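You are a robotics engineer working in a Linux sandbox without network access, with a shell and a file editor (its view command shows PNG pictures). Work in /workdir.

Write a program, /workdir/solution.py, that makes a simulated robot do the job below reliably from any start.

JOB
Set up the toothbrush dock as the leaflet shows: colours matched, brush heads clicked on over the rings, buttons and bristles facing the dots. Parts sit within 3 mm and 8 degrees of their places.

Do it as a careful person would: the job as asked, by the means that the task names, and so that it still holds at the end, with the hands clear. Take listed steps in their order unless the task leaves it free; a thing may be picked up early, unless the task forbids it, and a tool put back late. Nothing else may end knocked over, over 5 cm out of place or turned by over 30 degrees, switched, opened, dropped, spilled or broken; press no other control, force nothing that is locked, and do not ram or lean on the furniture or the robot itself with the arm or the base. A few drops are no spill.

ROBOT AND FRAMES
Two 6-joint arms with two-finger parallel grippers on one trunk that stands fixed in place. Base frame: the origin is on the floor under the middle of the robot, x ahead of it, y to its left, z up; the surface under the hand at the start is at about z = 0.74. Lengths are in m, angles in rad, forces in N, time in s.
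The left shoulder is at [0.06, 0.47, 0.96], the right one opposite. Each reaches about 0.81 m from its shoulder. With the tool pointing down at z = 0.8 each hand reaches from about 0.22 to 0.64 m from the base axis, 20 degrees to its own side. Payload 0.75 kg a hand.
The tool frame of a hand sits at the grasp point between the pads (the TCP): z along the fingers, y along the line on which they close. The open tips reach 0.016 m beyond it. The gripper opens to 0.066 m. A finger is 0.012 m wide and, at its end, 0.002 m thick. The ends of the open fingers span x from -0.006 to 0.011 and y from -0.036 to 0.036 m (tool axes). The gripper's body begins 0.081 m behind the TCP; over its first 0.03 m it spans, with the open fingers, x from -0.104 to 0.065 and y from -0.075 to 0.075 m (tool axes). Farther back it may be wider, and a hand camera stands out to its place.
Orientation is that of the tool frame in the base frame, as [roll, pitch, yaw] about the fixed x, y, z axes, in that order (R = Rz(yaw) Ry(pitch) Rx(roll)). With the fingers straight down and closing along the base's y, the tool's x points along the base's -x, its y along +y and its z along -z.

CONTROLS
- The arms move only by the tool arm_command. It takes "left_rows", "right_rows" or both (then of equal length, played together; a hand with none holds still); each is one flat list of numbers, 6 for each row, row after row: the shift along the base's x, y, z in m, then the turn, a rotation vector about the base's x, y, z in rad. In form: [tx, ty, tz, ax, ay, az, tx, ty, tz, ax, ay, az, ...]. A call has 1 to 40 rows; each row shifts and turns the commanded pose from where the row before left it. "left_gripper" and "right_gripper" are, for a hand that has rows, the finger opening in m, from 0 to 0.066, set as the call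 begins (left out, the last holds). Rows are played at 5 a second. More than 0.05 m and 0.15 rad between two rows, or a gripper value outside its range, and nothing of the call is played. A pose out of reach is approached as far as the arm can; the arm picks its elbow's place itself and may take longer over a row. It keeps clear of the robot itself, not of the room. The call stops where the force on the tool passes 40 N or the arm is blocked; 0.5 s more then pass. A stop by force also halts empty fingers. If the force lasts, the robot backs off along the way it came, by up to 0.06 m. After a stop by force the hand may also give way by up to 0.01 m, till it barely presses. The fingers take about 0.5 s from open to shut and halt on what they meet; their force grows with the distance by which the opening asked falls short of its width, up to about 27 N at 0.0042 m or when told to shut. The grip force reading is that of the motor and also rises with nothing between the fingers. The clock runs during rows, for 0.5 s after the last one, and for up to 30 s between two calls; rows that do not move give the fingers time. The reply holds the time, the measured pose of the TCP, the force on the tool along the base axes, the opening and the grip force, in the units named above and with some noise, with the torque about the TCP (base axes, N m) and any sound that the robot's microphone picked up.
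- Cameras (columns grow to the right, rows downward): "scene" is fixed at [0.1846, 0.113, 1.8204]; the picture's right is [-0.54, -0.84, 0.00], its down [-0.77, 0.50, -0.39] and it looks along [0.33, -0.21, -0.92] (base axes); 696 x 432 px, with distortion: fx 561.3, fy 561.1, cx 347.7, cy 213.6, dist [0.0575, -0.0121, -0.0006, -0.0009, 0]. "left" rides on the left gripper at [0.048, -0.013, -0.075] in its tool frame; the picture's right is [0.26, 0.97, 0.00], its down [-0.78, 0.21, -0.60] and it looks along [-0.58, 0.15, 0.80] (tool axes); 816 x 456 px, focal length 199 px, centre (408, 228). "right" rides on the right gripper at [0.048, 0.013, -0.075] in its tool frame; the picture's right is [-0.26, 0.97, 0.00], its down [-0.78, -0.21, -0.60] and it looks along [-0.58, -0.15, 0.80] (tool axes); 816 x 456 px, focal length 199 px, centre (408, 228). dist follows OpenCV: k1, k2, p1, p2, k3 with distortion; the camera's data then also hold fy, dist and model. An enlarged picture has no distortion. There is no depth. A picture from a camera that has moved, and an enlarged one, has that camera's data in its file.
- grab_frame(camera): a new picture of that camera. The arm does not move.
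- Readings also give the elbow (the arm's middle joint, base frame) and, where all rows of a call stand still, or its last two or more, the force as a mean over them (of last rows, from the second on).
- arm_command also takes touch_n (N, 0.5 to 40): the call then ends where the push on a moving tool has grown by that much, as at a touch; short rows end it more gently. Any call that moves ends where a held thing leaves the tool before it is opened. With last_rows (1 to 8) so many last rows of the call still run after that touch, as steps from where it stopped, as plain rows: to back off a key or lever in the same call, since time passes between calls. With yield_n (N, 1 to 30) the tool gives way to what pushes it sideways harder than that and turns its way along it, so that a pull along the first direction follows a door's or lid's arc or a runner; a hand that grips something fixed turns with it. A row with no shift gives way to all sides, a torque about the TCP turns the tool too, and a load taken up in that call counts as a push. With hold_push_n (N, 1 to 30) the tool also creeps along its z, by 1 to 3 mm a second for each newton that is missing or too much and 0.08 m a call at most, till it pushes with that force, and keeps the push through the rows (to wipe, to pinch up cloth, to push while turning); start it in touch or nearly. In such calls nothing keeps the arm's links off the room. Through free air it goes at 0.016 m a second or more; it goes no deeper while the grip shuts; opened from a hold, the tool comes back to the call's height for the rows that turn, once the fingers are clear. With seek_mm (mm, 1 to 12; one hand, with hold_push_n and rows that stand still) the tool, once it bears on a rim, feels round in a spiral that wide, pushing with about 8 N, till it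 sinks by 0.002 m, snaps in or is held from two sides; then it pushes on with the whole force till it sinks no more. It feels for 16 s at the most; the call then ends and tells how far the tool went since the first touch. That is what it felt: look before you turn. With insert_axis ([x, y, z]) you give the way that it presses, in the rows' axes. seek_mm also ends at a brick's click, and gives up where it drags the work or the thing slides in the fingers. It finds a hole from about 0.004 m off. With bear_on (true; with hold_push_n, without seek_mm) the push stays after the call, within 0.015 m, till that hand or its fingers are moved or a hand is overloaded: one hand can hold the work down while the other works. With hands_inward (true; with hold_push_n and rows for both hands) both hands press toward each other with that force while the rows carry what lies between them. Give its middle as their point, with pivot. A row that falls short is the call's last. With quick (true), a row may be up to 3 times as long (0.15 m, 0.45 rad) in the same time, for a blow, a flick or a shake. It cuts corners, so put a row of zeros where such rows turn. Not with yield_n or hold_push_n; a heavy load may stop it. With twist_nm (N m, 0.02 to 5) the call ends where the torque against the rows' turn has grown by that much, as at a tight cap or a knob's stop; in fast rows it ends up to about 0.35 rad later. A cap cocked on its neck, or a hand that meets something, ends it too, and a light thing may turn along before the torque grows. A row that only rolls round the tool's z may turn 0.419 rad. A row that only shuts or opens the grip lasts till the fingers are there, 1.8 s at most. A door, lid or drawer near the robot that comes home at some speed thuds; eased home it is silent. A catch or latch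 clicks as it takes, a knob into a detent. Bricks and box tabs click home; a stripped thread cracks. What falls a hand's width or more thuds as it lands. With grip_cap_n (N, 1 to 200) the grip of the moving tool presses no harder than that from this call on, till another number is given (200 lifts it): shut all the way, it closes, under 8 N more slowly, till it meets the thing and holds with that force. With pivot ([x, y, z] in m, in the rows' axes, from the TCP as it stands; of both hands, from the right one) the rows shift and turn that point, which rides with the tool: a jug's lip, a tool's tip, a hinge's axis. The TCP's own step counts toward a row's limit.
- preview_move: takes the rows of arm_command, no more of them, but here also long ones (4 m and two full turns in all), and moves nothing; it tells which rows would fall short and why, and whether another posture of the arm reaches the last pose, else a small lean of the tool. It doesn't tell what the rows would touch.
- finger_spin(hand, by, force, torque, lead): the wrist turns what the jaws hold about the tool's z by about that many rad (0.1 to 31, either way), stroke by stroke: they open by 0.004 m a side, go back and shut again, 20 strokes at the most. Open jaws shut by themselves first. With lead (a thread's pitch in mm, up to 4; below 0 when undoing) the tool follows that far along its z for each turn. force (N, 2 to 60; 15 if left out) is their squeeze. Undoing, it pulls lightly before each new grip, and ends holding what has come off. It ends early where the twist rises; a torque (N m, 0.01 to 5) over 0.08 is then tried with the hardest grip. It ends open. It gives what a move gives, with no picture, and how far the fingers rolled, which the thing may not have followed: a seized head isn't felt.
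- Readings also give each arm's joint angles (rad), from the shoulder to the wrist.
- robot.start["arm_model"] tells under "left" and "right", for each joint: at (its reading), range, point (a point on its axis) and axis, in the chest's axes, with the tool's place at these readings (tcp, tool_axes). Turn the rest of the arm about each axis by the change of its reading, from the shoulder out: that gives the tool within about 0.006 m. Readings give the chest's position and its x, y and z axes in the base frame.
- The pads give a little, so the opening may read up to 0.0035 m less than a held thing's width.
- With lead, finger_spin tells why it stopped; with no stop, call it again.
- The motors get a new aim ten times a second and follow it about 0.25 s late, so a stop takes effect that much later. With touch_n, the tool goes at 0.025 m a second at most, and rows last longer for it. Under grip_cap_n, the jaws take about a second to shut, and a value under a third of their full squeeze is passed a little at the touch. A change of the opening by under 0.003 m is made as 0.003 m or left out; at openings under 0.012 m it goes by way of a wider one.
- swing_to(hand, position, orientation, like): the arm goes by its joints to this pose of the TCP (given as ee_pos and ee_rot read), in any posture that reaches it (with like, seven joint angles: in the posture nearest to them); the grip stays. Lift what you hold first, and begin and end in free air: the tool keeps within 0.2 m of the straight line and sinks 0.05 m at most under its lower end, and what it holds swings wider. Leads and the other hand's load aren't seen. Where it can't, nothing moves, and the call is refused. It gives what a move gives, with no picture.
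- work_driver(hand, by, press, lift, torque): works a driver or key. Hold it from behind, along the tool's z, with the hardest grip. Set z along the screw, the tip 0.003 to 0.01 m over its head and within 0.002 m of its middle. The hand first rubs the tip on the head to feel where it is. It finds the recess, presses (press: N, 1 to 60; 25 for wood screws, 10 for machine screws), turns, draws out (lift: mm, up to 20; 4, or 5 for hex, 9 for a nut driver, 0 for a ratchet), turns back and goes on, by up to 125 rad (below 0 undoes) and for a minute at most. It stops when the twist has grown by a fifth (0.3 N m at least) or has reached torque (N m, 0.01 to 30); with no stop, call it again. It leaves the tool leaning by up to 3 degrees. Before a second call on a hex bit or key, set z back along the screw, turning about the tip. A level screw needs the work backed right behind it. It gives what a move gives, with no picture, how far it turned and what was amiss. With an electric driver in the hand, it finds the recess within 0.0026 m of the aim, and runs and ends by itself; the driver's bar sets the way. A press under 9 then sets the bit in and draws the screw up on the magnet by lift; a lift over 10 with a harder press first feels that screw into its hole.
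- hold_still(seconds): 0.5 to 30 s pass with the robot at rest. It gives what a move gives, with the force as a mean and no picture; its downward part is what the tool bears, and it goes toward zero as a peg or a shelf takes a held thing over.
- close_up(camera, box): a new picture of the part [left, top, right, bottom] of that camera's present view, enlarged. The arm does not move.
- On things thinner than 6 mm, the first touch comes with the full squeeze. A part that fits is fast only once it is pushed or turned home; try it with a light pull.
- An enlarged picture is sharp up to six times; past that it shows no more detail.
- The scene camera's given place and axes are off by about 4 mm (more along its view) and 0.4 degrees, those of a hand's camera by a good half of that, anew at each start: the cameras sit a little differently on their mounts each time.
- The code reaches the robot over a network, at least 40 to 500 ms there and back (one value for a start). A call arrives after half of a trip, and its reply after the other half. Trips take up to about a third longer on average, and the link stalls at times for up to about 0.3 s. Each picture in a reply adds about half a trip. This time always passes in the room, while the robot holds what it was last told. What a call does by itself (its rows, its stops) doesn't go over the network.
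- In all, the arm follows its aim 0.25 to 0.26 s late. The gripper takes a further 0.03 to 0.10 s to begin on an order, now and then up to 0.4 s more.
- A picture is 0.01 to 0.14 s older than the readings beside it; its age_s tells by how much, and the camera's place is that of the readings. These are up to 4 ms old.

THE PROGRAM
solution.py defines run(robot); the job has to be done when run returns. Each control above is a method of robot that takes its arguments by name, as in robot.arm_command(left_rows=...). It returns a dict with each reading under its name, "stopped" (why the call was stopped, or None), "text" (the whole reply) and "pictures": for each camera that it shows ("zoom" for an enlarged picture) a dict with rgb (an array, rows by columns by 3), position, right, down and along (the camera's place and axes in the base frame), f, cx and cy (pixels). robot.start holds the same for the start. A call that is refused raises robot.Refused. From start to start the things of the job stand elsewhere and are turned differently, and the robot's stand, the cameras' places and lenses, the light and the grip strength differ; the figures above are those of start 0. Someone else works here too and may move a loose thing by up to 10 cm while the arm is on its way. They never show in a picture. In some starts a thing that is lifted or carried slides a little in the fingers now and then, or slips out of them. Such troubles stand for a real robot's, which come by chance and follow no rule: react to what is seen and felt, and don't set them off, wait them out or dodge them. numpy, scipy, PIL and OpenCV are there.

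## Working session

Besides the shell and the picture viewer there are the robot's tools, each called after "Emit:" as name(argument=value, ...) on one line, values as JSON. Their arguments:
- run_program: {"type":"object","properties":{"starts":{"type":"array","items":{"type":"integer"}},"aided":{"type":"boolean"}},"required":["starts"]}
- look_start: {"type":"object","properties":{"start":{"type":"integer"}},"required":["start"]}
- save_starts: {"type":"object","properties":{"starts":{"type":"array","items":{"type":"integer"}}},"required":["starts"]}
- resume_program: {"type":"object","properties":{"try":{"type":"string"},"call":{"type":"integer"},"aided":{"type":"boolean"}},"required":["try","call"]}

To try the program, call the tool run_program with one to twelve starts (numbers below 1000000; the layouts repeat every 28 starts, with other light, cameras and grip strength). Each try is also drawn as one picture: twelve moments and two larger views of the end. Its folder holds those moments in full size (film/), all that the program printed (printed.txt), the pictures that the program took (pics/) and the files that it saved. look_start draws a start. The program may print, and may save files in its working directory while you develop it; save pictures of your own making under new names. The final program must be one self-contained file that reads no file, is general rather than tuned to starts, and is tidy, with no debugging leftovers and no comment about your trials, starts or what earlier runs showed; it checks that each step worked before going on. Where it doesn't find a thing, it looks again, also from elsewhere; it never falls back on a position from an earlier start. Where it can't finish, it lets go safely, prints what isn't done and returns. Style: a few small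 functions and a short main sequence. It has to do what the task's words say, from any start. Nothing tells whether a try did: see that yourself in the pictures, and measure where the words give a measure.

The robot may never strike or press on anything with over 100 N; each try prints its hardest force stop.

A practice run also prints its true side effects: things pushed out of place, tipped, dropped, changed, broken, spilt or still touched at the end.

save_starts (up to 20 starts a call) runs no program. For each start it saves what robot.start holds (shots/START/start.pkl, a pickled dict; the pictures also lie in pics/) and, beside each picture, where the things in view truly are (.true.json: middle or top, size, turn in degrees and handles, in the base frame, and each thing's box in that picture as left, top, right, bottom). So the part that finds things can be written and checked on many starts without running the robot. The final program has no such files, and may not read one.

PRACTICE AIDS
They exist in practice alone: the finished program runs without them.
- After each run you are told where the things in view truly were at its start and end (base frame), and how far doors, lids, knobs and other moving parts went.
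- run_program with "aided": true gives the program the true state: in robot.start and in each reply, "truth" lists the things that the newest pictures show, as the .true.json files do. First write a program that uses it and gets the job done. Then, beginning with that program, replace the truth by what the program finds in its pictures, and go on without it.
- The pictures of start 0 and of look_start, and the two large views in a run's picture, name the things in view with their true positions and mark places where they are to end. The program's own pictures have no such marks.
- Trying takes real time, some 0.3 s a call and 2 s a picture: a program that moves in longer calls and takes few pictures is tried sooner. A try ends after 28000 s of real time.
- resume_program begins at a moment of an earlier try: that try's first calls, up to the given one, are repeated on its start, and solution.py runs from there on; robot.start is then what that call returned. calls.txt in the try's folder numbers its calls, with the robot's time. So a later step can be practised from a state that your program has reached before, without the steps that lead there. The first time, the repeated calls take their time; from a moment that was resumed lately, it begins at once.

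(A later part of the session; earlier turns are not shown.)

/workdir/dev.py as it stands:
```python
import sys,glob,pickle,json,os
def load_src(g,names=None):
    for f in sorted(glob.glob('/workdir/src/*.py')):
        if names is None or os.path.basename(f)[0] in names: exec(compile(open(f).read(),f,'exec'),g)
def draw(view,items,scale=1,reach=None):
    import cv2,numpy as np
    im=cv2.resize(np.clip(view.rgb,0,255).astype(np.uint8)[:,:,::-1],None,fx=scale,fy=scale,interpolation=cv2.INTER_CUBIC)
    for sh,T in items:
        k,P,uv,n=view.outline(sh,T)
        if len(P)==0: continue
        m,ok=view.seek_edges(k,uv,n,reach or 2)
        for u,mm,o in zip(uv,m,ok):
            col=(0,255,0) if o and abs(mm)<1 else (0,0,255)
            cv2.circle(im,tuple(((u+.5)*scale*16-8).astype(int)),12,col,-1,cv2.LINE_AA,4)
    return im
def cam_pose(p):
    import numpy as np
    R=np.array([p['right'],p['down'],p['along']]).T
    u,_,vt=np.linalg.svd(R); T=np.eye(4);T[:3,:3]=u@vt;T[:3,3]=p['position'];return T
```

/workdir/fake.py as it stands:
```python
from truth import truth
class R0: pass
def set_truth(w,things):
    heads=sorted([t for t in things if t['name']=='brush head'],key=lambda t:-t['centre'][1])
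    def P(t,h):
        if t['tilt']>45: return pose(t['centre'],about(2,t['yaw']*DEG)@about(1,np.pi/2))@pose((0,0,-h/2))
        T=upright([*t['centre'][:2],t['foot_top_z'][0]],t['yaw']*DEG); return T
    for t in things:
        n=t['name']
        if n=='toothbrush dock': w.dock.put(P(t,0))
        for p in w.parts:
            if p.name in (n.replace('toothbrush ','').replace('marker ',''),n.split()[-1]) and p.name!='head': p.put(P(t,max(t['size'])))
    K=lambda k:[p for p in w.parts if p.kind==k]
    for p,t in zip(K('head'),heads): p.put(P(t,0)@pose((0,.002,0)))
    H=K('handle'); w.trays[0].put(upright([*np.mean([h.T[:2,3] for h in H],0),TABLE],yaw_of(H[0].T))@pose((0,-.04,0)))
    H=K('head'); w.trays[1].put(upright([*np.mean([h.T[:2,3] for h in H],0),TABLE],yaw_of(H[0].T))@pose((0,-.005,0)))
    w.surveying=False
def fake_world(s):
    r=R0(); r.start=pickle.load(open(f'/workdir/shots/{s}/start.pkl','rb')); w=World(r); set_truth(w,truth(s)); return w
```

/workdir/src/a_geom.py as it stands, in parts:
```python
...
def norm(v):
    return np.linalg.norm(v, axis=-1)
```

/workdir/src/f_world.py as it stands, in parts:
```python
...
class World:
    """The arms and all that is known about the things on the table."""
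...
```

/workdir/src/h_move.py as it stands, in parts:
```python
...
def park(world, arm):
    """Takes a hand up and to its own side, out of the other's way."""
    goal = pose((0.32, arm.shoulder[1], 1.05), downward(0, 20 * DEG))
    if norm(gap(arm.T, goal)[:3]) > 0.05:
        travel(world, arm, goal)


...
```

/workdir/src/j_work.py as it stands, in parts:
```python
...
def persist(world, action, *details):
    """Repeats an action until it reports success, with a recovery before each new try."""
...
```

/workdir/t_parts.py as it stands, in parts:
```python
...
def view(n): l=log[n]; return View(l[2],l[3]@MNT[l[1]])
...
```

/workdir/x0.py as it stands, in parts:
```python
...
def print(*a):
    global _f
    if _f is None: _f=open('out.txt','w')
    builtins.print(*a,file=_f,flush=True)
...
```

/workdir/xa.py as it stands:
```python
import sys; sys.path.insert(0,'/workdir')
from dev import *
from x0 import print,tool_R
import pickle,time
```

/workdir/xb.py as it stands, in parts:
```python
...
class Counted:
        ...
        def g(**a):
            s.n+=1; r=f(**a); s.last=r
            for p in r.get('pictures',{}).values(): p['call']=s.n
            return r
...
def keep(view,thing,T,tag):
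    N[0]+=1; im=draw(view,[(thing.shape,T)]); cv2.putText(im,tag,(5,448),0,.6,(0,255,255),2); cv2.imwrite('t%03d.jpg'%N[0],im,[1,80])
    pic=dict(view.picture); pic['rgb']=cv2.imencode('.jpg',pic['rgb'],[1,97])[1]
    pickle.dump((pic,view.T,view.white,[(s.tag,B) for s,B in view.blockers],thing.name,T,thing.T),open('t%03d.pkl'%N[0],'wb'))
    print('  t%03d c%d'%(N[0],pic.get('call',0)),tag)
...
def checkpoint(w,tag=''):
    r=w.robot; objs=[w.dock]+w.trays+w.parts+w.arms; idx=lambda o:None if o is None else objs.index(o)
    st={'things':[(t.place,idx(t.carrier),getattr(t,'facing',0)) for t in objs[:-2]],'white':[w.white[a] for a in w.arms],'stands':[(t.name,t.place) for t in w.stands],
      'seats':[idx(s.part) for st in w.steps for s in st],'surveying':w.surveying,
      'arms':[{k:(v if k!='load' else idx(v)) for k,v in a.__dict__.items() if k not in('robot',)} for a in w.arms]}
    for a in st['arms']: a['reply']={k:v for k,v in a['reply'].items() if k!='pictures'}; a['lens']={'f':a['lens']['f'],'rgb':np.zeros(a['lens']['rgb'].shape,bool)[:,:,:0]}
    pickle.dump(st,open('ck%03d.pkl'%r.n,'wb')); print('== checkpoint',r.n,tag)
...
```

Emit:
run_program(starts=[0,1,3,5,7,27])

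```text
start 0: the program crashed; ended at 76 s after 61 calls; force stops 0; side effects: none; picture: runs/025_start0/film.png
truly, at the start (base frame, m): toothbrush dock middle [0.525, -0.069, 0.761], turned 63.0 degrees; teal toothbrush handle middle [0.511, 0.287, 0.82], turned -87.0 degrees; teal marker ring middle [0.523, -0.503, 0.744], turned -129.0 degrees; pink toothbrush handle middle [0.587, 0.181, 0.82], turned -87.0 degrees; pink marker ring middle [0.394, -0.352, 0.749], turned 96.0 degrees; blue toothbrush handle middle [0.517, 0.177, 0.82], turned -87.0 degrees; blue marker ring middle [0.421, -0.321, 0.749], turned -9.0 degrees; yellow toothbrush handle middle [0.581, 0.291, 0.82], turned -87.0 degrees; yellow marker ring middle [0.353, -0.233, 0.744], turned -122.0 degrees; rinse beaker middle [0.604, -0.337, 0.786], turned 3.0 degrees; sand timer middle [0.687, 0.368, 0.78], turned 67.0 degrees; brush head middle [0.51, -0.3, 0.785], turned -90.0 degrees; brush head middle [0.51, -0.344, 0.785], turned -90.0 degrees; brush head middle [0.51, -0.388, 0.785], turned -90.0 degrees; brush head middle [0.51, -0.432, 0.785], turned -90.0 degrees; handle tray middle [0.509, 0.232, 0.748], turned -87.0 degrees
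truly, at the end (base frame, m): toothbrush dock middle [0.525, -0.069, 0.761], turned 63.0 degrees; teal toothbrush handle middle [0.511, 0.287, 0.82], turned -87.0 degrees; teal marker ring middle [0.523, -0.503, 0.744], turned -129.0 degrees; pink toothbrush handle middle [0.587, 0.181, 0.82], turned -87.0 degrees; pink marker ring middle [0.394, -0.352, 0.749], turned 96.0 degrees; blue toothbrush handle middle [0.517, 0.177, 0.82], turned -87.0 degrees; blue marker ring middle [0.421, -0.321, 0.749], turned -9.0 degrees; yellow toothbrush handle middle [0.581, 0.291, 0.82], turned -87.0 degrees; yellow marker ring middle [0.353, -0.233, 0.744], turned -122.0 degrees; rinse beaker middle [0.604, -0.337, 0.786], turned 3.0 degrees; sand timer middle [0.687, 0.368, 0.78], turned 67.0 degrees; brush head middle [0.51, -0.3, 0.785], turned -90.0 degrees; brush head middle [0.51, -0.344, 0.785], turned -90.0 degrees; brush head middle [0.51, -0.388, 0.785], turned -90.0 degrees; brush head middle [0.51, -0.432, 0.785], turned -90.0 degrees; handle tray middle [0.509, 0.232, 0.748], turned -87.0 degrees
Traceback (most recent call last):
  File "solution.py", line 6, in run
    persist(w,survey); checkpoint(w,'survey %.0f'%(time.time()-t))
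    ~~~~~~~^^^^^^^^^^
  File "/workdir/src/j_work.py", line 271, in persist
    if action(world, *details):
       ~~~~~~^^^^^^^^^^^^^^^^^
  File "/workdir/src/i_find.py", line 171, in survey
    search(world, world.parts + world.trays)
    ~~~~~~^^^^^^^^^^^^^^^^^^^^^^^^^^^^^^^^^^
  File "/workdir/src/i_find.py", line 159, in search
    for thing in identify(world, arm, world.look(arm), missing, 0.14 if turn else 0.22 if wary else 0.35, wary, rough):
                 ~~~~~~~~^^^^^^^^^^^^^^^^^^^^^^^^^^^^^^^^^^^^^^^^^^^^^^^^^^^^^^^^^^^^^^^^^^^^^^^^^^^^^^^^^^^^^^^^^^^^^
  File "/workdir/src/i_find.py", line 125, in identify
    T, grade = examine(world, arm, thing, heading(world, arm, thing, T) if tilt_of(T) > 0.5 else T, rough)
               ~~~~~~~^^^^^^^^^^^^^^^^^^^^^^^^^^^^^^^^^^^^^^^^^^^^^^^^^^^^^^^^^^^^^^^^^^^^^^^^^^^^^^^^^^^^
  File "/workdir/src/i_find.py", line 81, in examine
    note(view, thing, T, seen, due, whole, int(likely) + int(sure), lead)
    ~~~~^^^^^^^^^^^^^^^^^^^^^^^^^^^^^^^^^^^^^^^^^^^^^^^^^^^^^^^^^^^^^^^^^
  File "<string>", line 24, in note
  File "<string>", line 21, in keep
AttributeError: 'Shape' object has no attribute 'tag'

start 1: the program crashed; ended at 82 s after 49 calls; force stops 0; side effects: none; picture: runs/025_start1/film.png
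truly, at the start (base frame, m): toothbrush dock middle [0.475, -0.089, 0.761], turned -1.0 degrees; teal toothbrush handle middle [0.503, 0.267, 0.82], turned -94.0 degrees; teal marker ring middle [0.353, -0.318, 0.744], turned -164.0 degrees; pink toothbrush handle middle [0.566, 0.153, 0.82], turned -94.0 degrees; pink marker ring middle [0.561, -0.358, 0.749], turned -68.0 degrees; blue toothbrush handle middle [0.496, 0.158, 0.82], turned -94.0 degrees; blue marker ring middle [0.525, -0.227, 0.744], turned -141.0 degrees; yellow toothbrush handle middle [0.573, 0.263, 0.82], turned -94.0 degrees; yellow marker ring middle [0.349, -0.425, 0.744], turned -149.0 degrees; rinse beaker middle [0.638, -0.224, 0.781], turned 120.0 degrees; sand timer middle [0.43, 0.295, 0.785], turned 29.0 degrees; brush head middle [0.518, -0.299, 0.785], turned -90.0 degrees; brush head middle [0.518, -0.343, 0.785], turned -90.0 degrees; brush head middle [0.518, -0.387, 0.785], turned -90.0 degrees; brush head middle [0.518, -0.431, 0.785], turned -90.0 degrees; brush head tray middle [0.515, -0.365, 0.749], turned -90.0 degrees
truly, at the end (base frame, m): toothbrush dock middle [0.475, -0.089, 0.761], turned -1.0 degrees; teal toothbrush handle middle [0.503, 0.267, 0.82], turned -94.0 degrees; teal marker ring middle [0.353, -0.318, 0.744], turned -164.0 degrees; pink toothbrush handle middle [0.566, 0.153, 0.82], turned -94.0 degrees; pink marker ring middle [0.561, -0.358, 0.749], turned -68.0 degrees; blue toothbrush handle middle [0.496, 0.158, 0.82], turned -94.0 degrees; blue marker ring middle [0.525, -0.227, 0.744], turned -141.0 degrees; yellow toothbrush handle middle [0.573, 0.263, 0.82], turned -94.0 degrees; yellow marker ring middle [0.349, -0.425, 0.744],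 turned -149.0 degrees; rinse beaker middle [0.638, -0.224, 0.781], turned 120.0 degrees; sand timer middle [0.43, 0.295, 0.785], turned 29.0 degrees; brush head middle [0.518, -0.299, 0.785], turned -90.0 degrees; brush head middle [0.518, -0.343, 0.785], turned -90.0 degrees; brush head middle [0.518, -0.387, 0.785], turned -90.0 degrees; brush head middle [0.518, -0.431, 0.785], turned -90.0 degrees; handle tray middle [0.495, 0.213, 0.748], turned -94.0 degrees
Traceback (most recent call last):
  File "solution.py", line 6, in run
    persist(w,survey); checkpoint(w,'survey %.0f'%(time.time()-t))
    ~~~~~~~^^^^^^^^^^
  File "/workdir/src/j_work.py", line 271, in persist
    if action(world, *details):
       ~~~~~~^^^^^^^^^^^^^^^^^
  File "/workdir/src/i_find.py", line 171, in survey
    search(world, world.parts + world.trays)
    ~~~~~~^^^^^^^^^^^^^^^^^^^^^^^^^^^^^^^^^^
  File "/workdir/src/i_find.py", line 159, in search
    for thing in identify(world, arm, world.look(arm), missing, 0.14 if turn else 0.22 if wary else 0.35, wary, rough):
                 ~~~~~~~~^^^^^^^^^^^^^^^^^^^^^^^^^^^^^^^^^^^^^^^^^^^^^^^^^^^^^^^^^^^^^^^^^^^^^^^^^^^^^^^^^^^^^^^^^^^^^
  File "/workdir/src/i_find.py", line 125, in identify
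    T, grade = examine(world, arm, thing, heading(world, arm, thing, T) if tilt_of(T) > 0.5 else T, rough)
               ~~~~~~~^^^^^^^^^^^^^^^^^^^^^^^^^^^^^^^^^^^^^^^^^^^^^^^^^^^^^^^^^^^^^^^^^^^^^^^^^^^^^^^^^^^^
  File "/workdir/src/i_find.py", line 81, in examine
    note(view, thing, T, seen, due, whole, int(likely) + int(sure), lead)
    ~~~~^^^^^^^^^^^^^^^^^^^^^^^^^^^^^^^^^^^^^^^^^^^^^^^^^^^^^^^^^^^^^^^^^
  File "<string>", line 24, in note
  File "<string>", line 21, in keep
AttributeError: 'Shape' object has no attribute 'tag'

start 3: the program crashed; ended at 119 s after 66 calls; force stops 0; side effects: none; picture: runs/025_start3/film.png
truly, at the start (base frame, m): toothbrush dock middle [0.447, -0.095, 0.761], turned -7.0 degrees; teal toothbrush handle middle [0.427, 0.335, 0.82], turned -87.0 degrees; teal marker ring middle [0.639, -0.491, 0.744], turned -81.0 degrees; pink toothbrush handle middle [0.504, 0.229, 0.82], turned -87.0 degrees; pink marker ring middle [0.295, -0.422, 0.744], turned -124.0 degrees; blue toothbrush handle middle [0.434, 0.225, 0.82], turned -87.0 degrees; blue marker ring middle [0.327, -0.266, 0.744], turned -148.0 degrees; yellow toothbrush handle middle [0.497, 0.339, 0.82], turned -87.0 degrees; yellow marker ring middle [0.43, -0.451, 0.749], turned 12.0 degrees; rinse beaker middle [0.549, -0.305, 0.786], turned 98.0 degrees; sand timer middle [0.318, 0.121, 0.78], turned -66.0 degrees; brush head middle [0.468, -0.299, 0.785], turned -90.0 degrees; brush head middle [0.468, -0.343, 0.785], turned -90.0 degrees; brush head middle [0.468, -0.387, 0.785], turned -90.0 degrees; brush head middle [0.468, -0.431, 0.785], turned -90.0 degrees; brush head tray middle [0.465, -0.365, 0.749], turned -90.0 degrees
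truly, at the end (base frame, m): toothbrush dock middle [0.447, -0.095, 0.761], turned -7.0 degrees; teal toothbrush handle middle [0.427, 0.335, 0.82], turned -87.0 degrees; teal marker ring middle [0.639, -0.491, 0.744], turned -81.0 degrees; pink toothbrush handle middle [0.504, 0.229, 0.82], turned -87.0 degrees; pink marker ring middle [0.295, -0.422, 0.744], turned -124.0 degrees; blue toothbrush handle middle [0.434, 0.225, 0.82], turned -87.0 degrees; blue marker ring middle [0.327, -0.266, 0.744], turned -148.0 degrees; yellow toothbrush handle middle [0.497, 0.339, 0.82], turned -87.0 degrees; yellow marker ring middle [0.43, -0.451, 0.749], turned 12.0 degrees; rinse beaker middle [0.549, -0.305, 0.786], turned 98.0 degrees; sand timer middle [0.318, 0.121, 0.78], turned -66.0 degrees; brush head middle [0.468, -0.299, 0.785], turned -90.0 degrees; brush head middle [0.468, -0.343, 0.785], turned -90.0 degrees; brush head middle [0.468, -0.387, 0.785], turned -90.0 degrees; brush head middle [0.468, -0.431, 0.785], turned -90.0 degrees; handle tray middle [0.426, 0.28, 0.748], turned -87.0 degrees
Traceback (most recent call last):
  File "solution.py", line 6, in run
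    persist(w,survey); checkpoint(w,'survey %.0f'%(time.time()-t))
    ~~~~~~~^^^^^^^^^^
  File "/workdir/src/j_work.py", line 271, in persist
    if action(world, *details):
       ~~~~~~^^^^^^^^^^^^^^^^^
  File "/workdir/src/i_find.py", line 171, in survey
    search(world, world.parts + world.trays)
    ~~~~~~^^^^^^^^^^^^^^^^^^^^^^^^^^^^^^^^^^
  File "/workdir/src/i_find.py", line 159, in search
    for thing in identify(world, arm, world.look(arm), missing, 0.14 if turn else 0.22 if wary else 0.35, wary, rough):
                 ~~~~~~~~^^^^^^^^^^^^^^^^^^^^^^^^^^^^^^^^^^^^^^^^^^^^^^^^^^^^^^^^^^^^^^^^^^^^^^^^^^^^^^^^^^^^^^^^^^^^^
  File "/workdir/src/i_find.py", line 125, in identify
    T, grade = examine(world, arm, thing, heading(world, arm, thing, T) if tilt_of(T) > 0.5 else T, rough)
               ~~~~~~~^^^^^^^^^^^^^^^^^^^^^^^^^^^^^^^^^^^^^^^^^^^^^^^^^^^^^^^^^^^^^^^^^^^^^^^^^^^^^^^^^^^^
  File "/workdir/src/i_find.py", line 81, in examine
    note(view, thing, T, seen, due, whole, int(likely) + int(sure), lead)
    ~~~~^^^^^^^^^^^^^^^^^^^^^^^^^^^^^^^^^^^^^^^^^^^^^^^^^^^^^^^^^^^^^^^^^
  File "<string>", line 24, in note
  File "<string>", line 21, in keep
AttributeError: 'Shape' object has no attribute 'tag'

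start 5: the program crashed; ended at 77 s after 47 calls; force stops 0; side effects: none; picture: runs/025_start5/film.png
truly, at the start (base frame, m): toothbrush dock middle [0.424, -0.039, 0.761], turned 177.0 degrees; teal toothbrush handle middle [0.409, 0.28, 0.82], turned -64.0 degrees; teal marker ring middle [0.449, -0.501, 0.744], turned -87.0 degrees; pink toothbrush handle middle [0.52, 0.211, 0.82], turned -64.0 degrees; pink marker ring middle [0.395, -0.499, 0.744], turned 50.0 degrees; blue toothbrush handle middle [0.457, 0.181, 0.82], turned -64.0 degrees; blue marker ring middle [0.322, -0.159, 0.744], turned 1.0 degrees; yellow toothbrush handle middle [0.472, 0.31, 0.82], turned -64.0 degrees; yellow marker ring middle [0.614, -0.478, 0.744], turned 14.0 degrees; rinse beaker middle [0.636, -0.402, 0.781], turned -2.0 degrees; sand timer middle [0.345, 0.152, 0.785], turned 172.0 degrees; brush head middle [0.45, -0.293, 0.785], turned -91.0 degrees; brush head middle [0.449, -0.337, 0.785], turned -91.0 degrees; brush head middle [0.449, -0.381, 0.785], turned -91.0 degrees; brush head middle [0.448, -0.425, 0.785], turned -91.0 degrees; brush head tray middle [0.446, -0.359, 0.749], turned -91.0 degrees
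truly, at the end (base frame, m): toothbrush dock middle [0.424, -0.039, 0.761], turned 177.0 degrees; teal toothbrush handle middle [0.409, 0.28, 0.82], turned -64.0 degrees; teal marker ring middle [0.449, -0.501, 0.744], turned -87.0 degrees; pink toothbrush handle middle [0.52, 0.211, 0.82], turned -64.0 degrees; pink marker ring middle [0.395, -0.499, 0.744], turned 50.0 degrees; blue toothbrush handle middle [0.457, 0.181, 0.82], turned -64.0 degrees; blue marker ring middle [0.322, -0.159, 0.744], turned 1.0 degrees; yellow toothbrush handle middle [0.472, 0.31, 0.82], turned -64.0 degrees; yellow marker ring middle [0.614, -0.478, 0.744], turned 14.0 degrees; rinse beaker middle [0.636, -0.402, 0.781], turned -2.0 degrees; sand timer middle [0.345, 0.152, 0.785], turned 172.0 degrees; brush head middle [0.45, -0.293, 0.785], turned -91.0 degrees; brush head middle [0.449, -0.337, 0.785], turned -91.0 degrees; brush head middle [0.449, -0.381, 0.785], turned -91.0 degrees; brush head middle [0.448, -0.425, 0.785], turned -91.0 degrees; handle tray middle [0.429, 0.228, 0.748], turned -64.0 degrees
Traceback (most recent call last):
  File "solution.py", line 6, in run
    persist(w,survey); checkpoint(w,'survey %.0f'%(time.time()-t))
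    ~~~~~~~^^^^^^^^^^
  File "/workdir/src/j_work.py", line 271, in persist
    if action(world, *details):
       ~~~~~~^^^^^^^^^^^^^^^^^
  File "/workdir/src/i_find.py", line 171, in survey
    search(world, world.parts + world.trays)
    ~~~~~~^^^^^^^^^^^^^^^^^^^^^^^^^^^^^^^^^^
  File "/workdir/src/i_find.py", line 159, in search
    for thing in identify(world, arm, world.look(arm), missing, 0.14 if turn else 0.22 if wary else 0.35, wary, rough):
                 ~~~~~~~~^^^^^^^^^^^^^^^^^^^^^^^^^^^^^^^^^^^^^^^^^^^^^^^^^^^^^^^^^^^^^^^^^^^^^^^^^^^^^^^^^^^^^^^^^^^^^
  File "/workdir/src/i_find.py", line 125, in identify
    T, grade = examine(world, arm, thing, heading(world, arm, thing, T) if tilt_of(T) > 0.5 else T, rough)
               ~~~~~~~^^^^^^^^^^^^^^^^^^^^^^^^^^^^^^^^^^^^^^^^^^^^^^^^^^^^^^^^^^^^^^^^^^^^^^^^^^^^^^^^^^^^
  File "/workdir/src/i_find.py", line 81, in examine
    note(view, thing, T, seen, due, whole, int(likely) + int(sure), lead)
    ~~~~^^^^^^^^^^^^^^^^^^^^^^^^^^^^^^^^^^^^^^^^^^^^^^^^^^^^^^^^^^^^^^^^^
  File "<string>", line 24, in note
  File "<string>", line 21, in keep
AttributeError: 'Shape' object has no attribute 'tag'

start 7: the program crashed; ended at 76 s after 50 calls; force stops 0; side effects: none; picture: runs/025_start7/film.png
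truly, at the start (base frame, m): toothbrush dock middle [0.472, -0.016, 0.761], turned 36.0 degrees; teal toothbrush handle middle [0.458, 0.319, 0.82], turned -91.0 degrees; teal marker ring middle [0.504, -0.403, 0.749], turned -100.0 degrees; pink toothbrush handle middle [0.527, 0.208, 0.82], turned -91.0 degrees; pink marker ring middle [0.547, -0.432, 0.749], turned -14.0 degrees; blue toothbrush handle middle [0.457, 0.209, 0.82], turned -91.0 degrees; blue marker ring middle [0.513, -0.231, 0.744], turned 124.0 degrees; yellow toothbrush handle middle [0.528, 0.318, 0.82], turned -91.0 degrees; yellow marker ring middle [0.433, -0.398, 0.749], turned -35.0 degrees; rinse beaker middle [0.636, -0.342, 0.781], turned -91.0 degrees; sand timer middle [0.356, 0.098, 0.75], turned 157.0 degrees; brush head middle [0.468, -0.299, 0.785], turned -90.0 degrees; brush head middle [0.468, -0.343, 0.785], turned -90.0 degrees; brush head middle [0.468, -0.387, 0.785], turned -90.0 degrees; brush head middle [0.468, -0.431, 0.785], turned -90.0 degrees; handle tray middle [0.452, 0.264, 0.748], turned -91.0 degrees
truly, at the end (base frame, m): toothbrush dock middle [0.472, -0.016, 0.761], turned 36.0 degrees; teal toothbrush handle middle [0.458, 0.319, 0.82], turned -91.0 degrees; pink toothbrush handle middle [0.527, 0.208, 0.82], turned -91.0 degrees; blue toothbrush handle middle [0.457, 0.209, 0.82], turned -91.0 degrees; blue marker ring middle [0.513, -0.231, 0.744], turned 124.0 degrees; yellow toothbrush handle middle [0.528, 0.318, 0.82], turned -91.0 degrees; yellow marker ring middle [0.433, -0.398, 0.749], turned -35.0 degrees; rinse beaker middle [0.636, -0.342, 0.781], turned -91.0 degrees; sand timer middle [0.356, 0.098, 0.75], turned 157.0 degrees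; brush head middle [0.468, -0.299, 0.785], turned -90.0 degrees; brush head middle [0.468, -0.343, 0.785], turned -90.0 degrees; brush head middle [0.468, -0.387, 0.785], turned -90.0 degrees; brush head middle [0.468, -0.431, 0.785], turned -90.0 degrees; toothbrush leaflet middle [0.756, -0.029, 0.873], turned -91.0 degrees; handle tray middle [0.452, 0.264, 0.748], turned -91.0 degrees; brush head tray middle [0.465, -0.365, 0.749], turned -90.0 degrees
Traceback (most recent call last):
  File "solution.py", line 6, in run
    persist(w,survey); checkpoint(w,'survey %.0f'%(time.time()-t))
    ~~~~~~~^^^^^^^^^^
  File "/workdir/src/j_work.py", line 271, in persist
    if action(world, *details):
       ~~~~~~^^^^^^^^^^^^^^^^^
  File "/workdir/src/i_find.py", line 171, in survey
    search(world, world.parts + world.trays)
    ~~~~~~^^^^^^^^^^^^^^^^^^^^^^^^^^^^^^^^^^
  File "/workdir/src/i_find.py", line 159, in search
    for thing in identify(world, arm, world.look(arm), missing, 0.14 if turn else 0.22 if wary else 0.35, wary, rough):
                 ~~~~~~~~^^^^^^^^^^^^^^^^^^^^^^^^^^^^^^^^^^^^^^^^^^^^^^^^^^^^^^^^^^^^^^^^^^^^^^^^^^^^^^^^^^^^^^^^^^^^^
  File "/workdir/src/i_find.py", line 125, in identify
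    T, grade = examine(world, arm, thing, heading(world, arm, thing, T) if tilt_of(T) > 0.5 else T, rough)
               ~~~~~~~^^^^^^^^^^^^^^^^^^^^^^^^^^^^^^^^^^^^^^^^^^^^^^^^^^^^^^^^^^^^^^^^^^^^^^^^^^^^^^^^^^^^
  File "/workdir/src/i_find.py", line 81, in examine
    note(view, thing, T, seen, due, whole, int(likely) + int(sure), lead)
    ~~~~^^^^^^^^^^^^^^^^^^^^^^^^^^^^^^^^^^^^^^^^^^^^^^^^^^^^^^^^^^^^^^^^^
  File "<string>", line 24, in note
  File "<string>", line 21, in keep
AttributeError: 'Shape' object has no attribute 'tag'

start 27: the program crashed; ended at 125 s after 69 calls; force stops 0; side effects: none; picture: runs/025_start27/film.png
truly, at the start (base frame, m): toothbrush dock middle [0.424, -0.041, 0.761], turned -137.0 degrees; teal toothbrush handle middle [0.429, 0.311, 0.82], turned -78.0 degrees; teal marker ring middle [0.556, -0.453, 0.749], turned -153.0 degrees; pink toothbrush handle middle [0.52, 0.217, 0.82], turned -78.0 degrees; pink marker ring middle [0.416, -0.5, 0.744], turned 35.0 degrees; blue toothbrush handle middle [0.451, 0.203, 0.82], turned -78.0 degrees; blue marker ring middle [0.48, -0.237, 0.744], turned 98.0 degrees; yellow toothbrush handle middle [0.498, 0.325, 0.82], turned -78.0 degrees; yellow marker ring middle [0.434, -0.336, 0.749], turned 130.0 degrees; rinse beaker middle [0.634, -0.192, 0.781], turned 41.0 degrees; sand timer middle [0.427, 0.254, 0.785], turned 30.0 degrees; brush head middle [0.468, -0.299, 0.785], turned -90.0 degrees; brush head middle [0.468, -0.343, 0.785], turned -90.0 degrees; brush head middle [0.468, -0.387, 0.785], turned -90.0 degrees; brush head middle [0.468, -0.431, 0.785], turned -90.0 degrees; brush head tray middle [0.465, -0.365, 0.749], turned -90.0 degrees
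truly, at the end (base frame, m): toothbrush dock middle [0.424, -0.041, 0.761], turned -137.0 degrees; teal toothbrush handle middle [0.429, 0.311, 0.82], turned -78.0 degrees; teal marker ring middle [0.556, -0.453, 0.749], turned -153.0 degrees; pink toothbrush handle middle [0.52, 0.217, 0.82], turned -78.0 degrees; pink marker ring middle [0.416, -0.5, 0.744], turned 35.0 degrees; blue toothbrush handle middle [0.451, 0.203, 0.82], turned -78.0 degrees; blue marker ring middle [0.48, -0.237, 0.744], turned 98.0 degrees; yellow toothbrush handle middle [0.498, 0.325, 0.82], turned -78.0 degrees; yellow marker ring middle [0.434, -0.336, 0.749], turned 130.0 degrees; rinse beaker middle [0.634, -0.192, 0.781], turned 41.0 degrees; sand timer middle [0.427, 0.254, 0.785], turned 30.0 degrees; brush head middle [0.468, -0.299, 0.785], turned -90.0 degrees; brush head middle [0.468, -0.343, 0.785], turned -90.0 degrees; brush head middle [0.468, -0.387, 0.785], turned -90.0 degrees; brush head middle [0.468, -0.431, 0.785], turned -90.0 degrees; handle tray middle [0.435, 0.256, 0.748], turned -78.0 degrees
Traceback (most recent call last):
  File "solution.py", line 6, in run
    persist(w,survey); checkpoint(w,'survey %.0f'%(time.time()-t))
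    ~~~~~~~^^^^^^^^^^
  File "/workdir/src/j_work.py", line 271, in persist
    if action(world, *details):
       ~~~~~~^^^^^^^^^^^^^^^^^
  File "/workdir/src/i_find.py", line 171, in survey
    search(world, world.parts + world.trays)
    ~~~~~~^^^^^^^^^^^^^^^^^^^^^^^^^^^^^^^^^^
  File "/workdir/src/i_find.py", line 159, in search
    for thing in identify(world, arm, world.look(arm), missing, 0.14 if turn else 0.22 if wary else 0.35, wary, rough):
                 ~~~~~~~~^^^^^^^^^^^^^^^^^^^^^^^^^^^^^^^^^^^^^^^^^^^^^^^^^^^^^^^^^^^^^^^^^^^^^^^^^^^^^^^^^^^^^^^^^^^^^
  File "/workdir/src/i_find.py", line 125, in identify
    T, grade = examine(world, arm, thing, heading(world, arm, thing, T) if tilt_of(T) > 0.5 else T, rough)
               ~~~~~~~^^^^^^^^^^^^^^^^^^^^^^^^^^^^^^^^^^^^^^^^^^^^^^^^^^^^^^^^^^^^^^^^^^^^^^^^^^^^^^^^^^^^
  File "/workdir/src/i_find.py", line 81, in examine
    note(view, thing, T, seen, due, whole, int(likely) + int(sure), lead)
    ~~~~^^^^^^^^^^^^^^^^^^^^^^^^^^^^^^^^^^^^^^^^^^^^^^^^^^^^^^^^^^^^^^^^^
  File "<string>", line 24, in note
  File "<string>", line 21, in keep
AttributeError: 'Shape' object has no attribute 'tag'
```

```bash
cd /workdir && python3 - <<'E'
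s=open('xb.py').read()
s=s.replace("[(s.tag,B) for s,B in view.blockers]","[(getattr(s,'tag','x'),B) for s,B in view.blockers]")
open('xb.py','w').write(s)
E
cat > solution.py <<'E'
exec(open('/workdir/xa.py').read()); load_src(globals()); exec(open('/workdir/xb.py').read())
def job(robot):
    w=World(Counted(robot)); t=time.time()
    persist(w,calibrate); checkpoint(w,'calib %.0f'%(time.time()-t))
    persist(w,survey); checkpoint(w,'survey %.0f'%(time.time()-t))
    for step in w.steps:
        for seat in sorted(step,key=lambda s:-norm(s.T[:3,3]-w.arms[1].shoulder)):
            persist(w,carry,seat); checkpoint(w,seat.name+' %.0f'%(time.time()-t))
    for a in w.arms: park(w,a)
    print('== DONE')
def run(robot):
    import traceback
    try: job(robot)
    except Failure as f: print('!! FAILURE',f)
    except Exception: print('!! CRASH',traceback.format_exc())
E
cat > g.sh <<'E'
#!/bin/bash
# g.sh run_startS : short log
grep -E "^(==|>>|!!|  !!|placed|attempt [1-9])" runs/$1/out.txt | cut -c1-${2:-130}
E
cat > s.sh <<'E'
#!/bin/bash
# s.sh NNN : one summary per start
for d in runs/$1_start*; do echo "## $d $(grep -c '^attempt [1-9]' $d/out.txt) re-attempts; $(grep -E '^== checkpoint' $d/out.txt | sed -n 2p | cut -c14-); last: $(grep -E '^==' $d/out.txt | tail -2 | cut -c4- | tr '\n' ' ')"; grep -E "^(!!|  !!)" $d/out.txt | grep -v "heard: snap'\] None" | cut -c1-130 | uniq -c | head -${2:-8}; done
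E
chmod +x g.sh s.sh; grep -E "^(mount|calib|  t0)" runs/025_start27/out.txt | cut -c1-150 | tail -32
```

```text
  t005 c18 dock OK 713/787/934 col 0.87 z2.1 at [423.2 -44.3 740. ] yaw -138 tilt 0 lead 639
calib right 1.0898104558792343 [ -0.    3.    0.6 -23.7  16.2 -15.5] [102.1 101.3  96.6]
  t006 c21 dock OK 821/859/934 col 0.81 z2.1 at [424.7 -45.1 740.2] yaw -138 tilt 0 lead 783
calib right 1.1734457630201414 [  0.    2.9   0.8 -23.4  15.6 -16. ] [101.4 101.2  97.4]
  t007 c24 dock OK 665/785/935 col 0.69 z1.9 at [425.3 -45.  740.2] yaw -138 tilt 0 lead 545
calib right 1.3643397020811079 [  0.    3.4   0.2 -23.4  15.6 -16.1] [102.2 101.1  96.7]
  t008 c28 dock OK 866/939/939 col 0.80 z2.6 at [417.5 -50.3 745.1] yaw -132 tilt 4 lead 793
calib left 1.4469387911473164 [-19.2  -1.3  10.6  44.6   2.3  57.7] [103.4  99.6  97. ]
  t009 c31 dock OK 689/802/933 col 0.88 z1.9 at [419.  -40.5 741. ] yaw -137 tilt 0 lead 576
calib left 1.430465222218615 [-18.5   0.1   9.8  43.8   3.1  61.4] [103.1  99.6  97.4]
  t010 c34 dock OK 798/900/900 col 0.90 z2.9 at [417.9 -39.5 739.3] yaw -137 tilt 0 lead 696
calib left 1.4084934834449554 [-17.1   3.5   4.   43.6   3.6  68.5] [102.3 100.1  97.6]
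  t011 c37 dock OK 744/837/932 col 0.71 z2.1 at [419.7 -40.7 739. ] yaw -137 tilt 0 lead 651
calib left 1.4032748248038138 [-16.3   3.4   3.5  42.7   3.8  70.7] [103.2  99.6  97.2]
  t012 c40 dock OK 911/938/938 col 0.81 z3.5 at [421.1 -40.2 739.8] yaw -137 tilt 0 lead 884
calib left 1.4026270424919116 [-16.3   3.4   3.7  42.1   3.3  71.5] [102.1  99.4  98.5]
  t013 c43 dock OK 901/924/935 col 0.84 z2.1 at [420.4 -40.9 739.9] yaw -137 tilt 0 lead 878
calib left 1.405129035310609 [-16.6   3.2   3.8  42.5   2.9  71.1] [103.1  99.5  97.4]
  t014 c47 beaker OK 116/153/153 col 0.43 z3.9 at [ 633.7 -193.4  737.7] yaw 2 tilt 0 lead 79
  t015 c48 blue ring no 14/60/117 col 0.79 z6.0 at [443.9 212.5 740.1] yaw 0 tilt 0 lead -32
  t016 c49 tray no 44/92/176 col 0.27 z2.2 at [294.4 224.1 741.3] yaw 102 tilt 2 lead -4
  t017 c52 head OK 88/123/123 col 0.75 z5.8 at [ 467.6 -432.   741. ] yaw -89 tilt 0 lead 65
  t018 c53 head OK 99/135/135 col 0.87 z6.0 at [ 467.  -297.9  740.1] yaw -90 tilt 0 lead 60
  t019 c54 pink ring OK 89/111/111 col 0.90 z5.6 at [ 414.4 -499.4  741.5] yaw -1 tilt 0 lead 67
  t020 c55 head OK 56/84/84 col 0.75 z6.0 at [ 467.2 -387.3  743.4] yaw -92 tilt 1 lead 48
  t021 c56 head OK 66/94/94 col 0.74 z6.0 at [ 466.8 -342.8  740.8] yaw -90 tilt 0 lead 49
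  t022 c57 teal ring OK 108/111/111 col 0.87 z6.0 at [ 553.1 -452.9  744.2] yaw -0 tilt 0 lead 105
  t023 c58 tray maybe 69/122/183 col 0.25 z2.0 at [ 482.5 -394.1  739.5] yaw 0 tilt 0 lead 16
  t024 c59 blue ring OK 97/111/111 col 0.76 z6.0 at [ 475.8 -238.2  741.3] yaw 1 tilt 0 lead 83
  t025 c61 tray no 64/117/182 col -0.04 z2.2 at [ 482.4 -394.1  739.4] yaw 0 tilt 0 lead 11
  t026 c63 tray no 71/142/183 col 0.07 z2.0 at [ 483.2 -394.6  739.2] yaw 0 tilt 0 lead 0
  t027 c65 tray no 54/143/183 col 0.07 z2.0 at [ 485.8 -392.3  734.9] yaw 0 tilt 1 lead -35
```

Emit:
run_program(starts=[27,7])

```text
start 27: the program ran to its end; ended at 1346 s after 777 calls; force stops 0; side effects: tb head3 is still touched; tb head3 does not stay where it was left; picture: runs/026_start27/film.png
truly, at the start (base frame, m): toothbrush dock middle [0.424, -0.041, 0.761], turned -137.0 degrees; teal toothbrush handle middle [0.429, 0.311, 0.82], turned -78.0 degrees; teal marker ring middle [0.556, -0.453, 0.749], turned -153.0 degrees; pink toothbrush handle middle [0.52, 0.217, 0.82], turned -78.0 degrees; pink marker ring middle [0.416, -0.5, 0.744], turned 35.0 degrees; blue toothbrush handle middle [0.451, 0.203, 0.82], turned -78.0 degrees; blue marker ring middle [0.48, -0.237, 0.744], turned 98.0 degrees; yellow toothbrush handle middle [0.498, 0.325, 0.82], turned -78.0 degrees; yellow marker ring middle [0.434, -0.336, 0.749], turned 130.0 degrees; rinse beaker middle [0.634, -0.192, 0.781], turned 41.0 degrees; sand timer middle [0.427, 0.254, 0.785], turned 30.0 degrees; brush head middle [0.468, -0.299, 0.785], turned -90.0 degrees; brush head middle [0.468, -0.343, 0.785], turned -90.0 degrees; brush head middle [0.468, -0.387, 0.785], turned -90.0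 degrees; brush head middle [0.468, -0.431, 0.785], turned -90.0 degrees; brush head tray middle [0.465, -0.365, 0.749], turned -90.0 degrees
truly, at the end (base frame, m): toothbrush dock middle [0.43, -0.069, 0.761], turned -150.0 degrees; teal toothbrush handle middle [0.508, -0.031, 0.837], turned -150.0 degrees; pink toothbrush handle middle [0.501, -0.188, 0.751], turned 44.0 degrees; pink marker ring middle [0.565, -0.249, 0.748], turned -5.0 degrees; blue toothbrush handle middle [0.432, -0.075, 0.837], turned -151.0 degrees; blue marker ring middle [0.432, -0.075, 0.891], turned -148.0 degrees; yellow toothbrush handle middle [0.393, -0.097, 0.837], turned -150.0 degrees; yellow marker ring middle [0.393, -0.097, 0.891], turned 109.0 degrees; rinse beaker middle [0.634, -0.192, 0.781], turned 41.0 degrees; sand timer middle [0.427, 0.254, 0.785], turned 30.0 degrees; brush head middle [0.47, -0.298, 0.785], turned -90.0 degrees; brush head middle [0.47, -0.342, 0.785], turned -90.0 degrees; brush head middle [0.464, -0.054, 0.977], turned -151.0 degrees; brush head middle [0.507, -0.029, 0.935], turned -155.0 degrees; toothbrush leaflet middle [0.792, -0.113, 0.873], turned -92.0 degrees; brush head tray middle [0.467, -0.364, 0.749], turned -90.0 degrees

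start 7: the program ran to its end; ended at 968 s after 662 calls; force stops 0; side effects: tb head1 is still touched; picture: runs/026_start7/film.png
truly, at the start (base frame, m): toothbrush dock middle [0.472, -0.016, 0.761], turned 36.0 degrees; teal toothbrush handle middle [0.458, 0.319, 0.82], turned -91.0 degrees; teal marker ring middle [0.504, -0.403, 0.749], turned -100.0 degrees; pink toothbrush handle middle [0.527, 0.208, 0.82], turned -91.0 degrees; pink marker ring middle [0.547, -0.432, 0.749], turned -14.0 degrees; blue toothbrush handle middle [0.457, 0.209, 0.82], turned -91.0 degrees; blue marker ring middle [0.513, -0.231, 0.744], turned 124.0 degrees; yellow toothbrush handle middle [0.528, 0.318, 0.82], turned -91.0 degrees; yellow marker ring middle [0.433, -0.398, 0.749], turned -35.0 degrees; rinse beaker middle [0.636, -0.342, 0.781], turned -91.0 degrees; sand timer middle [0.356, 0.098, 0.75], turned 157.0 degrees; brush head middle [0.468, -0.299, 0.785], turned -90.0 degrees; brush head middle [0.468, -0.343, 0.785], turned -90.0 degrees; brush head middle [0.468, -0.387, 0.785], turned -90.0 degrees; brush head middle [0.468, -0.431, 0.785], turned -90.0 degrees; handle tray middle [0.452, 0.264, 0.748], turned -91.0 degrees
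truly, at the end (base frame, m): toothbrush dock middle [0.472, -0.016, 0.761], turned 36.0 degrees; teal toothbrush handle middle [0.399, -0.062, 0.837], turned 34.0 degrees; teal marker ring middle [0.399, -0.062, 0.891], turned 160.0 degrees; pink toothbrush handle middle [0.435, -0.036, 0.837], turned 36.0 degrees; pink marker ring middle [0.435, -0.037, 0.891], turned -53.0 degrees; blue toothbrush handle middle [0.47, -0.01, 0.837], turned 36.0 degrees; blue marker ring middle [0.471, -0.01, 0.891], turned -140.0 degrees; yellow toothbrush handle middle [0.539, -0.127, 0.751], turned 5.0 degrees; rinse beaker middle [0.636, -0.342, 0.781], turned -91.0 degrees; sand timer middle [0.356, 0.098, 0.75], turned 157.0 degrees; brush head middle [0.507, 0.01, 0.976], turned 34.0 degrees; brush head middle [0.468, -0.343, 0.785], turned -90.0 degrees; brush head middle [0.468, -0.387, 0.785], turned -90.0 degrees; brush head middle [0.468, -0.431, 0.785], turned -90.0 degrees; toothbrush leaflet middle [0.756, -0.029, 0.873], turned -91.0 degrees; handle tray middle [0.452, 0.264, 0.748], turned -91.0 degrees
```

```bash
cd /workdir; ./g.sh 026_start7 110 | head -70; echo; ./g.sh 026_start27 110 | grep -v "^==" | tail -32
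```

```text
  !! c3 left ['head pan, tilt: [-0.243, 0.85]'] None
  !! c4 right ['head pan, tilt: [-0.243, 0.85]'] None
  !! c7 right ['head pan, tilt: [-0.243, 0.85]'] None
  !! c10 right ['head pan, tilt: [-0.243, 0.85]'] None
  !! c13 right ['head pan, tilt: [-0.243, 0.85]'] None
  !! c16 right ['head pan, tilt: [-0.243, 0.85]'] None
  !! c19 right ['head pan, tilt: [-0.243, 0.85]'] None
  !! c22 right ['head pan, tilt: [-0.243, 0.85]'] None
  !! c25 right ['head pan, tilt: [-0.243, 0.85]'] None
  !! c26 left ['head pan, tilt: [-0.243, 0.85]'] None
  !! c29 left ['head pan, tilt: [-0.243, 0.85]'] None
  !! c32 left ['head pan, tilt: [-0.243, 0.85]'] None
  !! c36 left ['head pan, tilt: [-0.243, 0.85]'] None
  !! c39 left ['head pan, tilt: [-0.243, 0.85]'] None
  !! c43 left ['head pan, tilt: [-0.243, 0.85]'] None
== checkpoint 45 calib 51
  !! c46 left ['head pan, tilt: [-0.243, 0.85]'] None
  !! c47 right ['head pan, tilt: [-0.243, 0.85]'] None
  !! c54 right ['head pan, tilt: [-0.243, 0.85]'] None
  !! c55 left ['head pan, tilt: [-0.243, 0.85]'] None
  !! c57 left ['head pan, tilt: [-0.243, 0.85]'] None
  !! c58 right ['head pan, tilt: [-0.243, 0.85]'] None
  !! c71 right ['head pan, tilt: [-0.243, 0.85]'] None
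  !! c73 right ['head pan, tilt: [-0.243, 0.85]'] None
  !! c75 right ['head pan, tilt: [-0.243, 0.85]'] None
  !! c77 right ['head pan, tilt: [-0.243, 0.85]'] None
  !! c78 left ['head pan, tilt: [-0.243, 0.85]'] None
  !! c85 left ['head pan, tilt: [-0.243, 0.85]'] None
  !! c87 left ['head pan, tilt: [-0.243, 0.85]'] None
  !! c89 left ['head pan, tilt: [-0.243, 0.85]'] None
  !! c90 right ['head pan, tilt: [-0.243, 0.85]'] None
  !! c92 right ['head pan, tilt: [-0.243, 0.85]'] None
  !! c95 right ['head pan, tilt: [-0.243, 0.85]'] None
  !! c96 left ['head pan, tilt: [-0.243, 0.85]'] None
  !! c103 left ['head pan, tilt: [-0.243, 0.85]'] None
== checkpoint 104 survey 138
>> yellow handle left 7.4 yellow handle [-0.  -1.8 82.7] lean 15
  !! c105 left ['head pan, tilt: [-0.243, 0.85]'] None
  !! c107 left ['head pan, tilt: [-0.243, 0.85]'] None
  !! c109 left ['head pan, tilt: [-0.243, 0.85]'] None
  !! c111 left ['head pan, tilt: [-0.243, 0.85]'] None
  !! c113 left ['head pan, tilt: [-0.243, 0.85]'] None
  !! c114 left ['head pan, tilt: [-0.243, 0.85]'] None
  !! c115 left ['head pan, tilt: [-0.243, 0.85]'] None
  !! c118 left ['head pan, tilt: [-0.243, 0.85]'] None
  !! c121 left ['head pan, tilt: [-0.243, 0.85]'] None
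  !! c122 left ['head pan, tilt: [-0.243, 0.85]'] None
  !! c125 left ['head pan, tilt: [-0.243, 0.85]'] None
  !! c126 left ['head pan, tilt: [-0.243, 0.85]'] None
  !! c127 left ['head pan, tilt: [-0.243, 0.85]'] None
  !! c128 left ['head pan, tilt: [-0.243, 0.85]'] None
  !! c129 left ['head pan, tilt: [-0.243, 0.85]'] None
  !! c130 left ['head pan, tilt: [-0.243, 0.85]'] None
  !! c131 left ['head pan, tilt: [-0.243, 0.85]'] None
  !! c132 left ['head pan, tilt: [-0.243, 0.85]'] None
  !! c133 left ['head pan, tilt: [-0.243, 0.85]'] None
  !! c134 left ['head pan, tilt: [-0.243, 0.85]'] None
  !! c135 left ['head pan, tilt: [-0.243, 0.85]'] None
  !! c138 left ['head pan, tilt: [-0.243, 0.85]'] None
  !! c139 left ['head pan, tilt: [-0.243, 0.85]'] None
  !! c140 left ['head pan, tilt: [-0.243, 0.85]'] None
placed yellow handle yellow handle 0.86 [ 0.5 -0.2 -0.4  0.3 -1.6 -9.7]
== checkpoint 142 yellow handle 194
>> blue handle left 10.3 blue handle [ -0.   -0.  112.9] lean 30
  !! c143 left ['head pan, tilt: [-0.243, 0.85]'] None
  !! c145 left ['head pan, tilt: [-0.243, 0.85]'] None
  !! c147 left ['head pan, tilt: [-0.243, 0.85]'] None
  !! c149 left ['head pan, tilt: [-0.243, 0.85]'] None
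  !! c150 left ['head pan, tilt: [-0.243, 0.85]'] None
  !! c151 left ['head pan, tilt: [-0.243, 0.85]'] None

placed pink ring pink ring 0.95 [-0.4  0.1 -0.2  4.5 -2.8  0.1]
>> blue ring right 2.4 blue ring [-0.8  2.9 18.4] lean 30
placed blue ring blue ring 0.95 [ 0.1 -0.1 -0.6  3.1 -5.7  0.2]
>> yellow ring right 2.6 yellow ring [-2.6  1.5 18.4] lean 30
placed yellow ring yellow ring 0.91 [-0.2  0.3  0.3 11.  -5.2 -0.5]
>> teal brush head right 2.8 teal brush head [ 1.4  0.4 21.5] lean 30
  !! c454 right ['heard: snap'] None
placed head teal brush head 0.79 [  1.6   2.1  -0.8  -3.5  -0.3 -82.4]
>> pink brush head right 2.3 pink brush head [-1.1  0.  21.6] lean 15
attempt 1 head [ 1.1  0.6 10.4 -0.6 -5.3  5.3]
attempt 2 head [  0.9   0.5  10.7   4.5 -10.5  -5.9]
attempt 3 head [ 3.2 -1.2 13.9 15.3 -1.6  2.3]
attempt 4 head [  0.9   0.5   5.9   5.2 -11.3  -0.8]
attempt 5 head [  2.9   1.   18.   10.3 -14.1   1.1]
!! LOST the pink handle is not where it was
!! LOST the pink handle is not where it was
!! LOST the pink handle is not where it was
!! LOST the pink handle is not where it was
!! LOST the pink handle is not where it was
!! LOST the pink handle is not where it was
!! LOST the pink handle is not where it was
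  !! c696 right ['heard: thud'] None
!! RETRY the head has slid in the fingers
placed head spot 0.24 [ -4.7  -2.3   0.8 -15.5  -6.9  -2.6]
!! LOST the head is not where it was
>> pink brush head right 1.9 pink brush head [-1.  -0.3 21.6] lean 15
!! LOST the pink handle is not where it was
!! LOST the pink handle is not where it was
!! LOST the pink handle is not where it was
!! LOST the pink handle is not where it was
!! LOST the pink handle is not where it was
!! FAILURE too many tries
```

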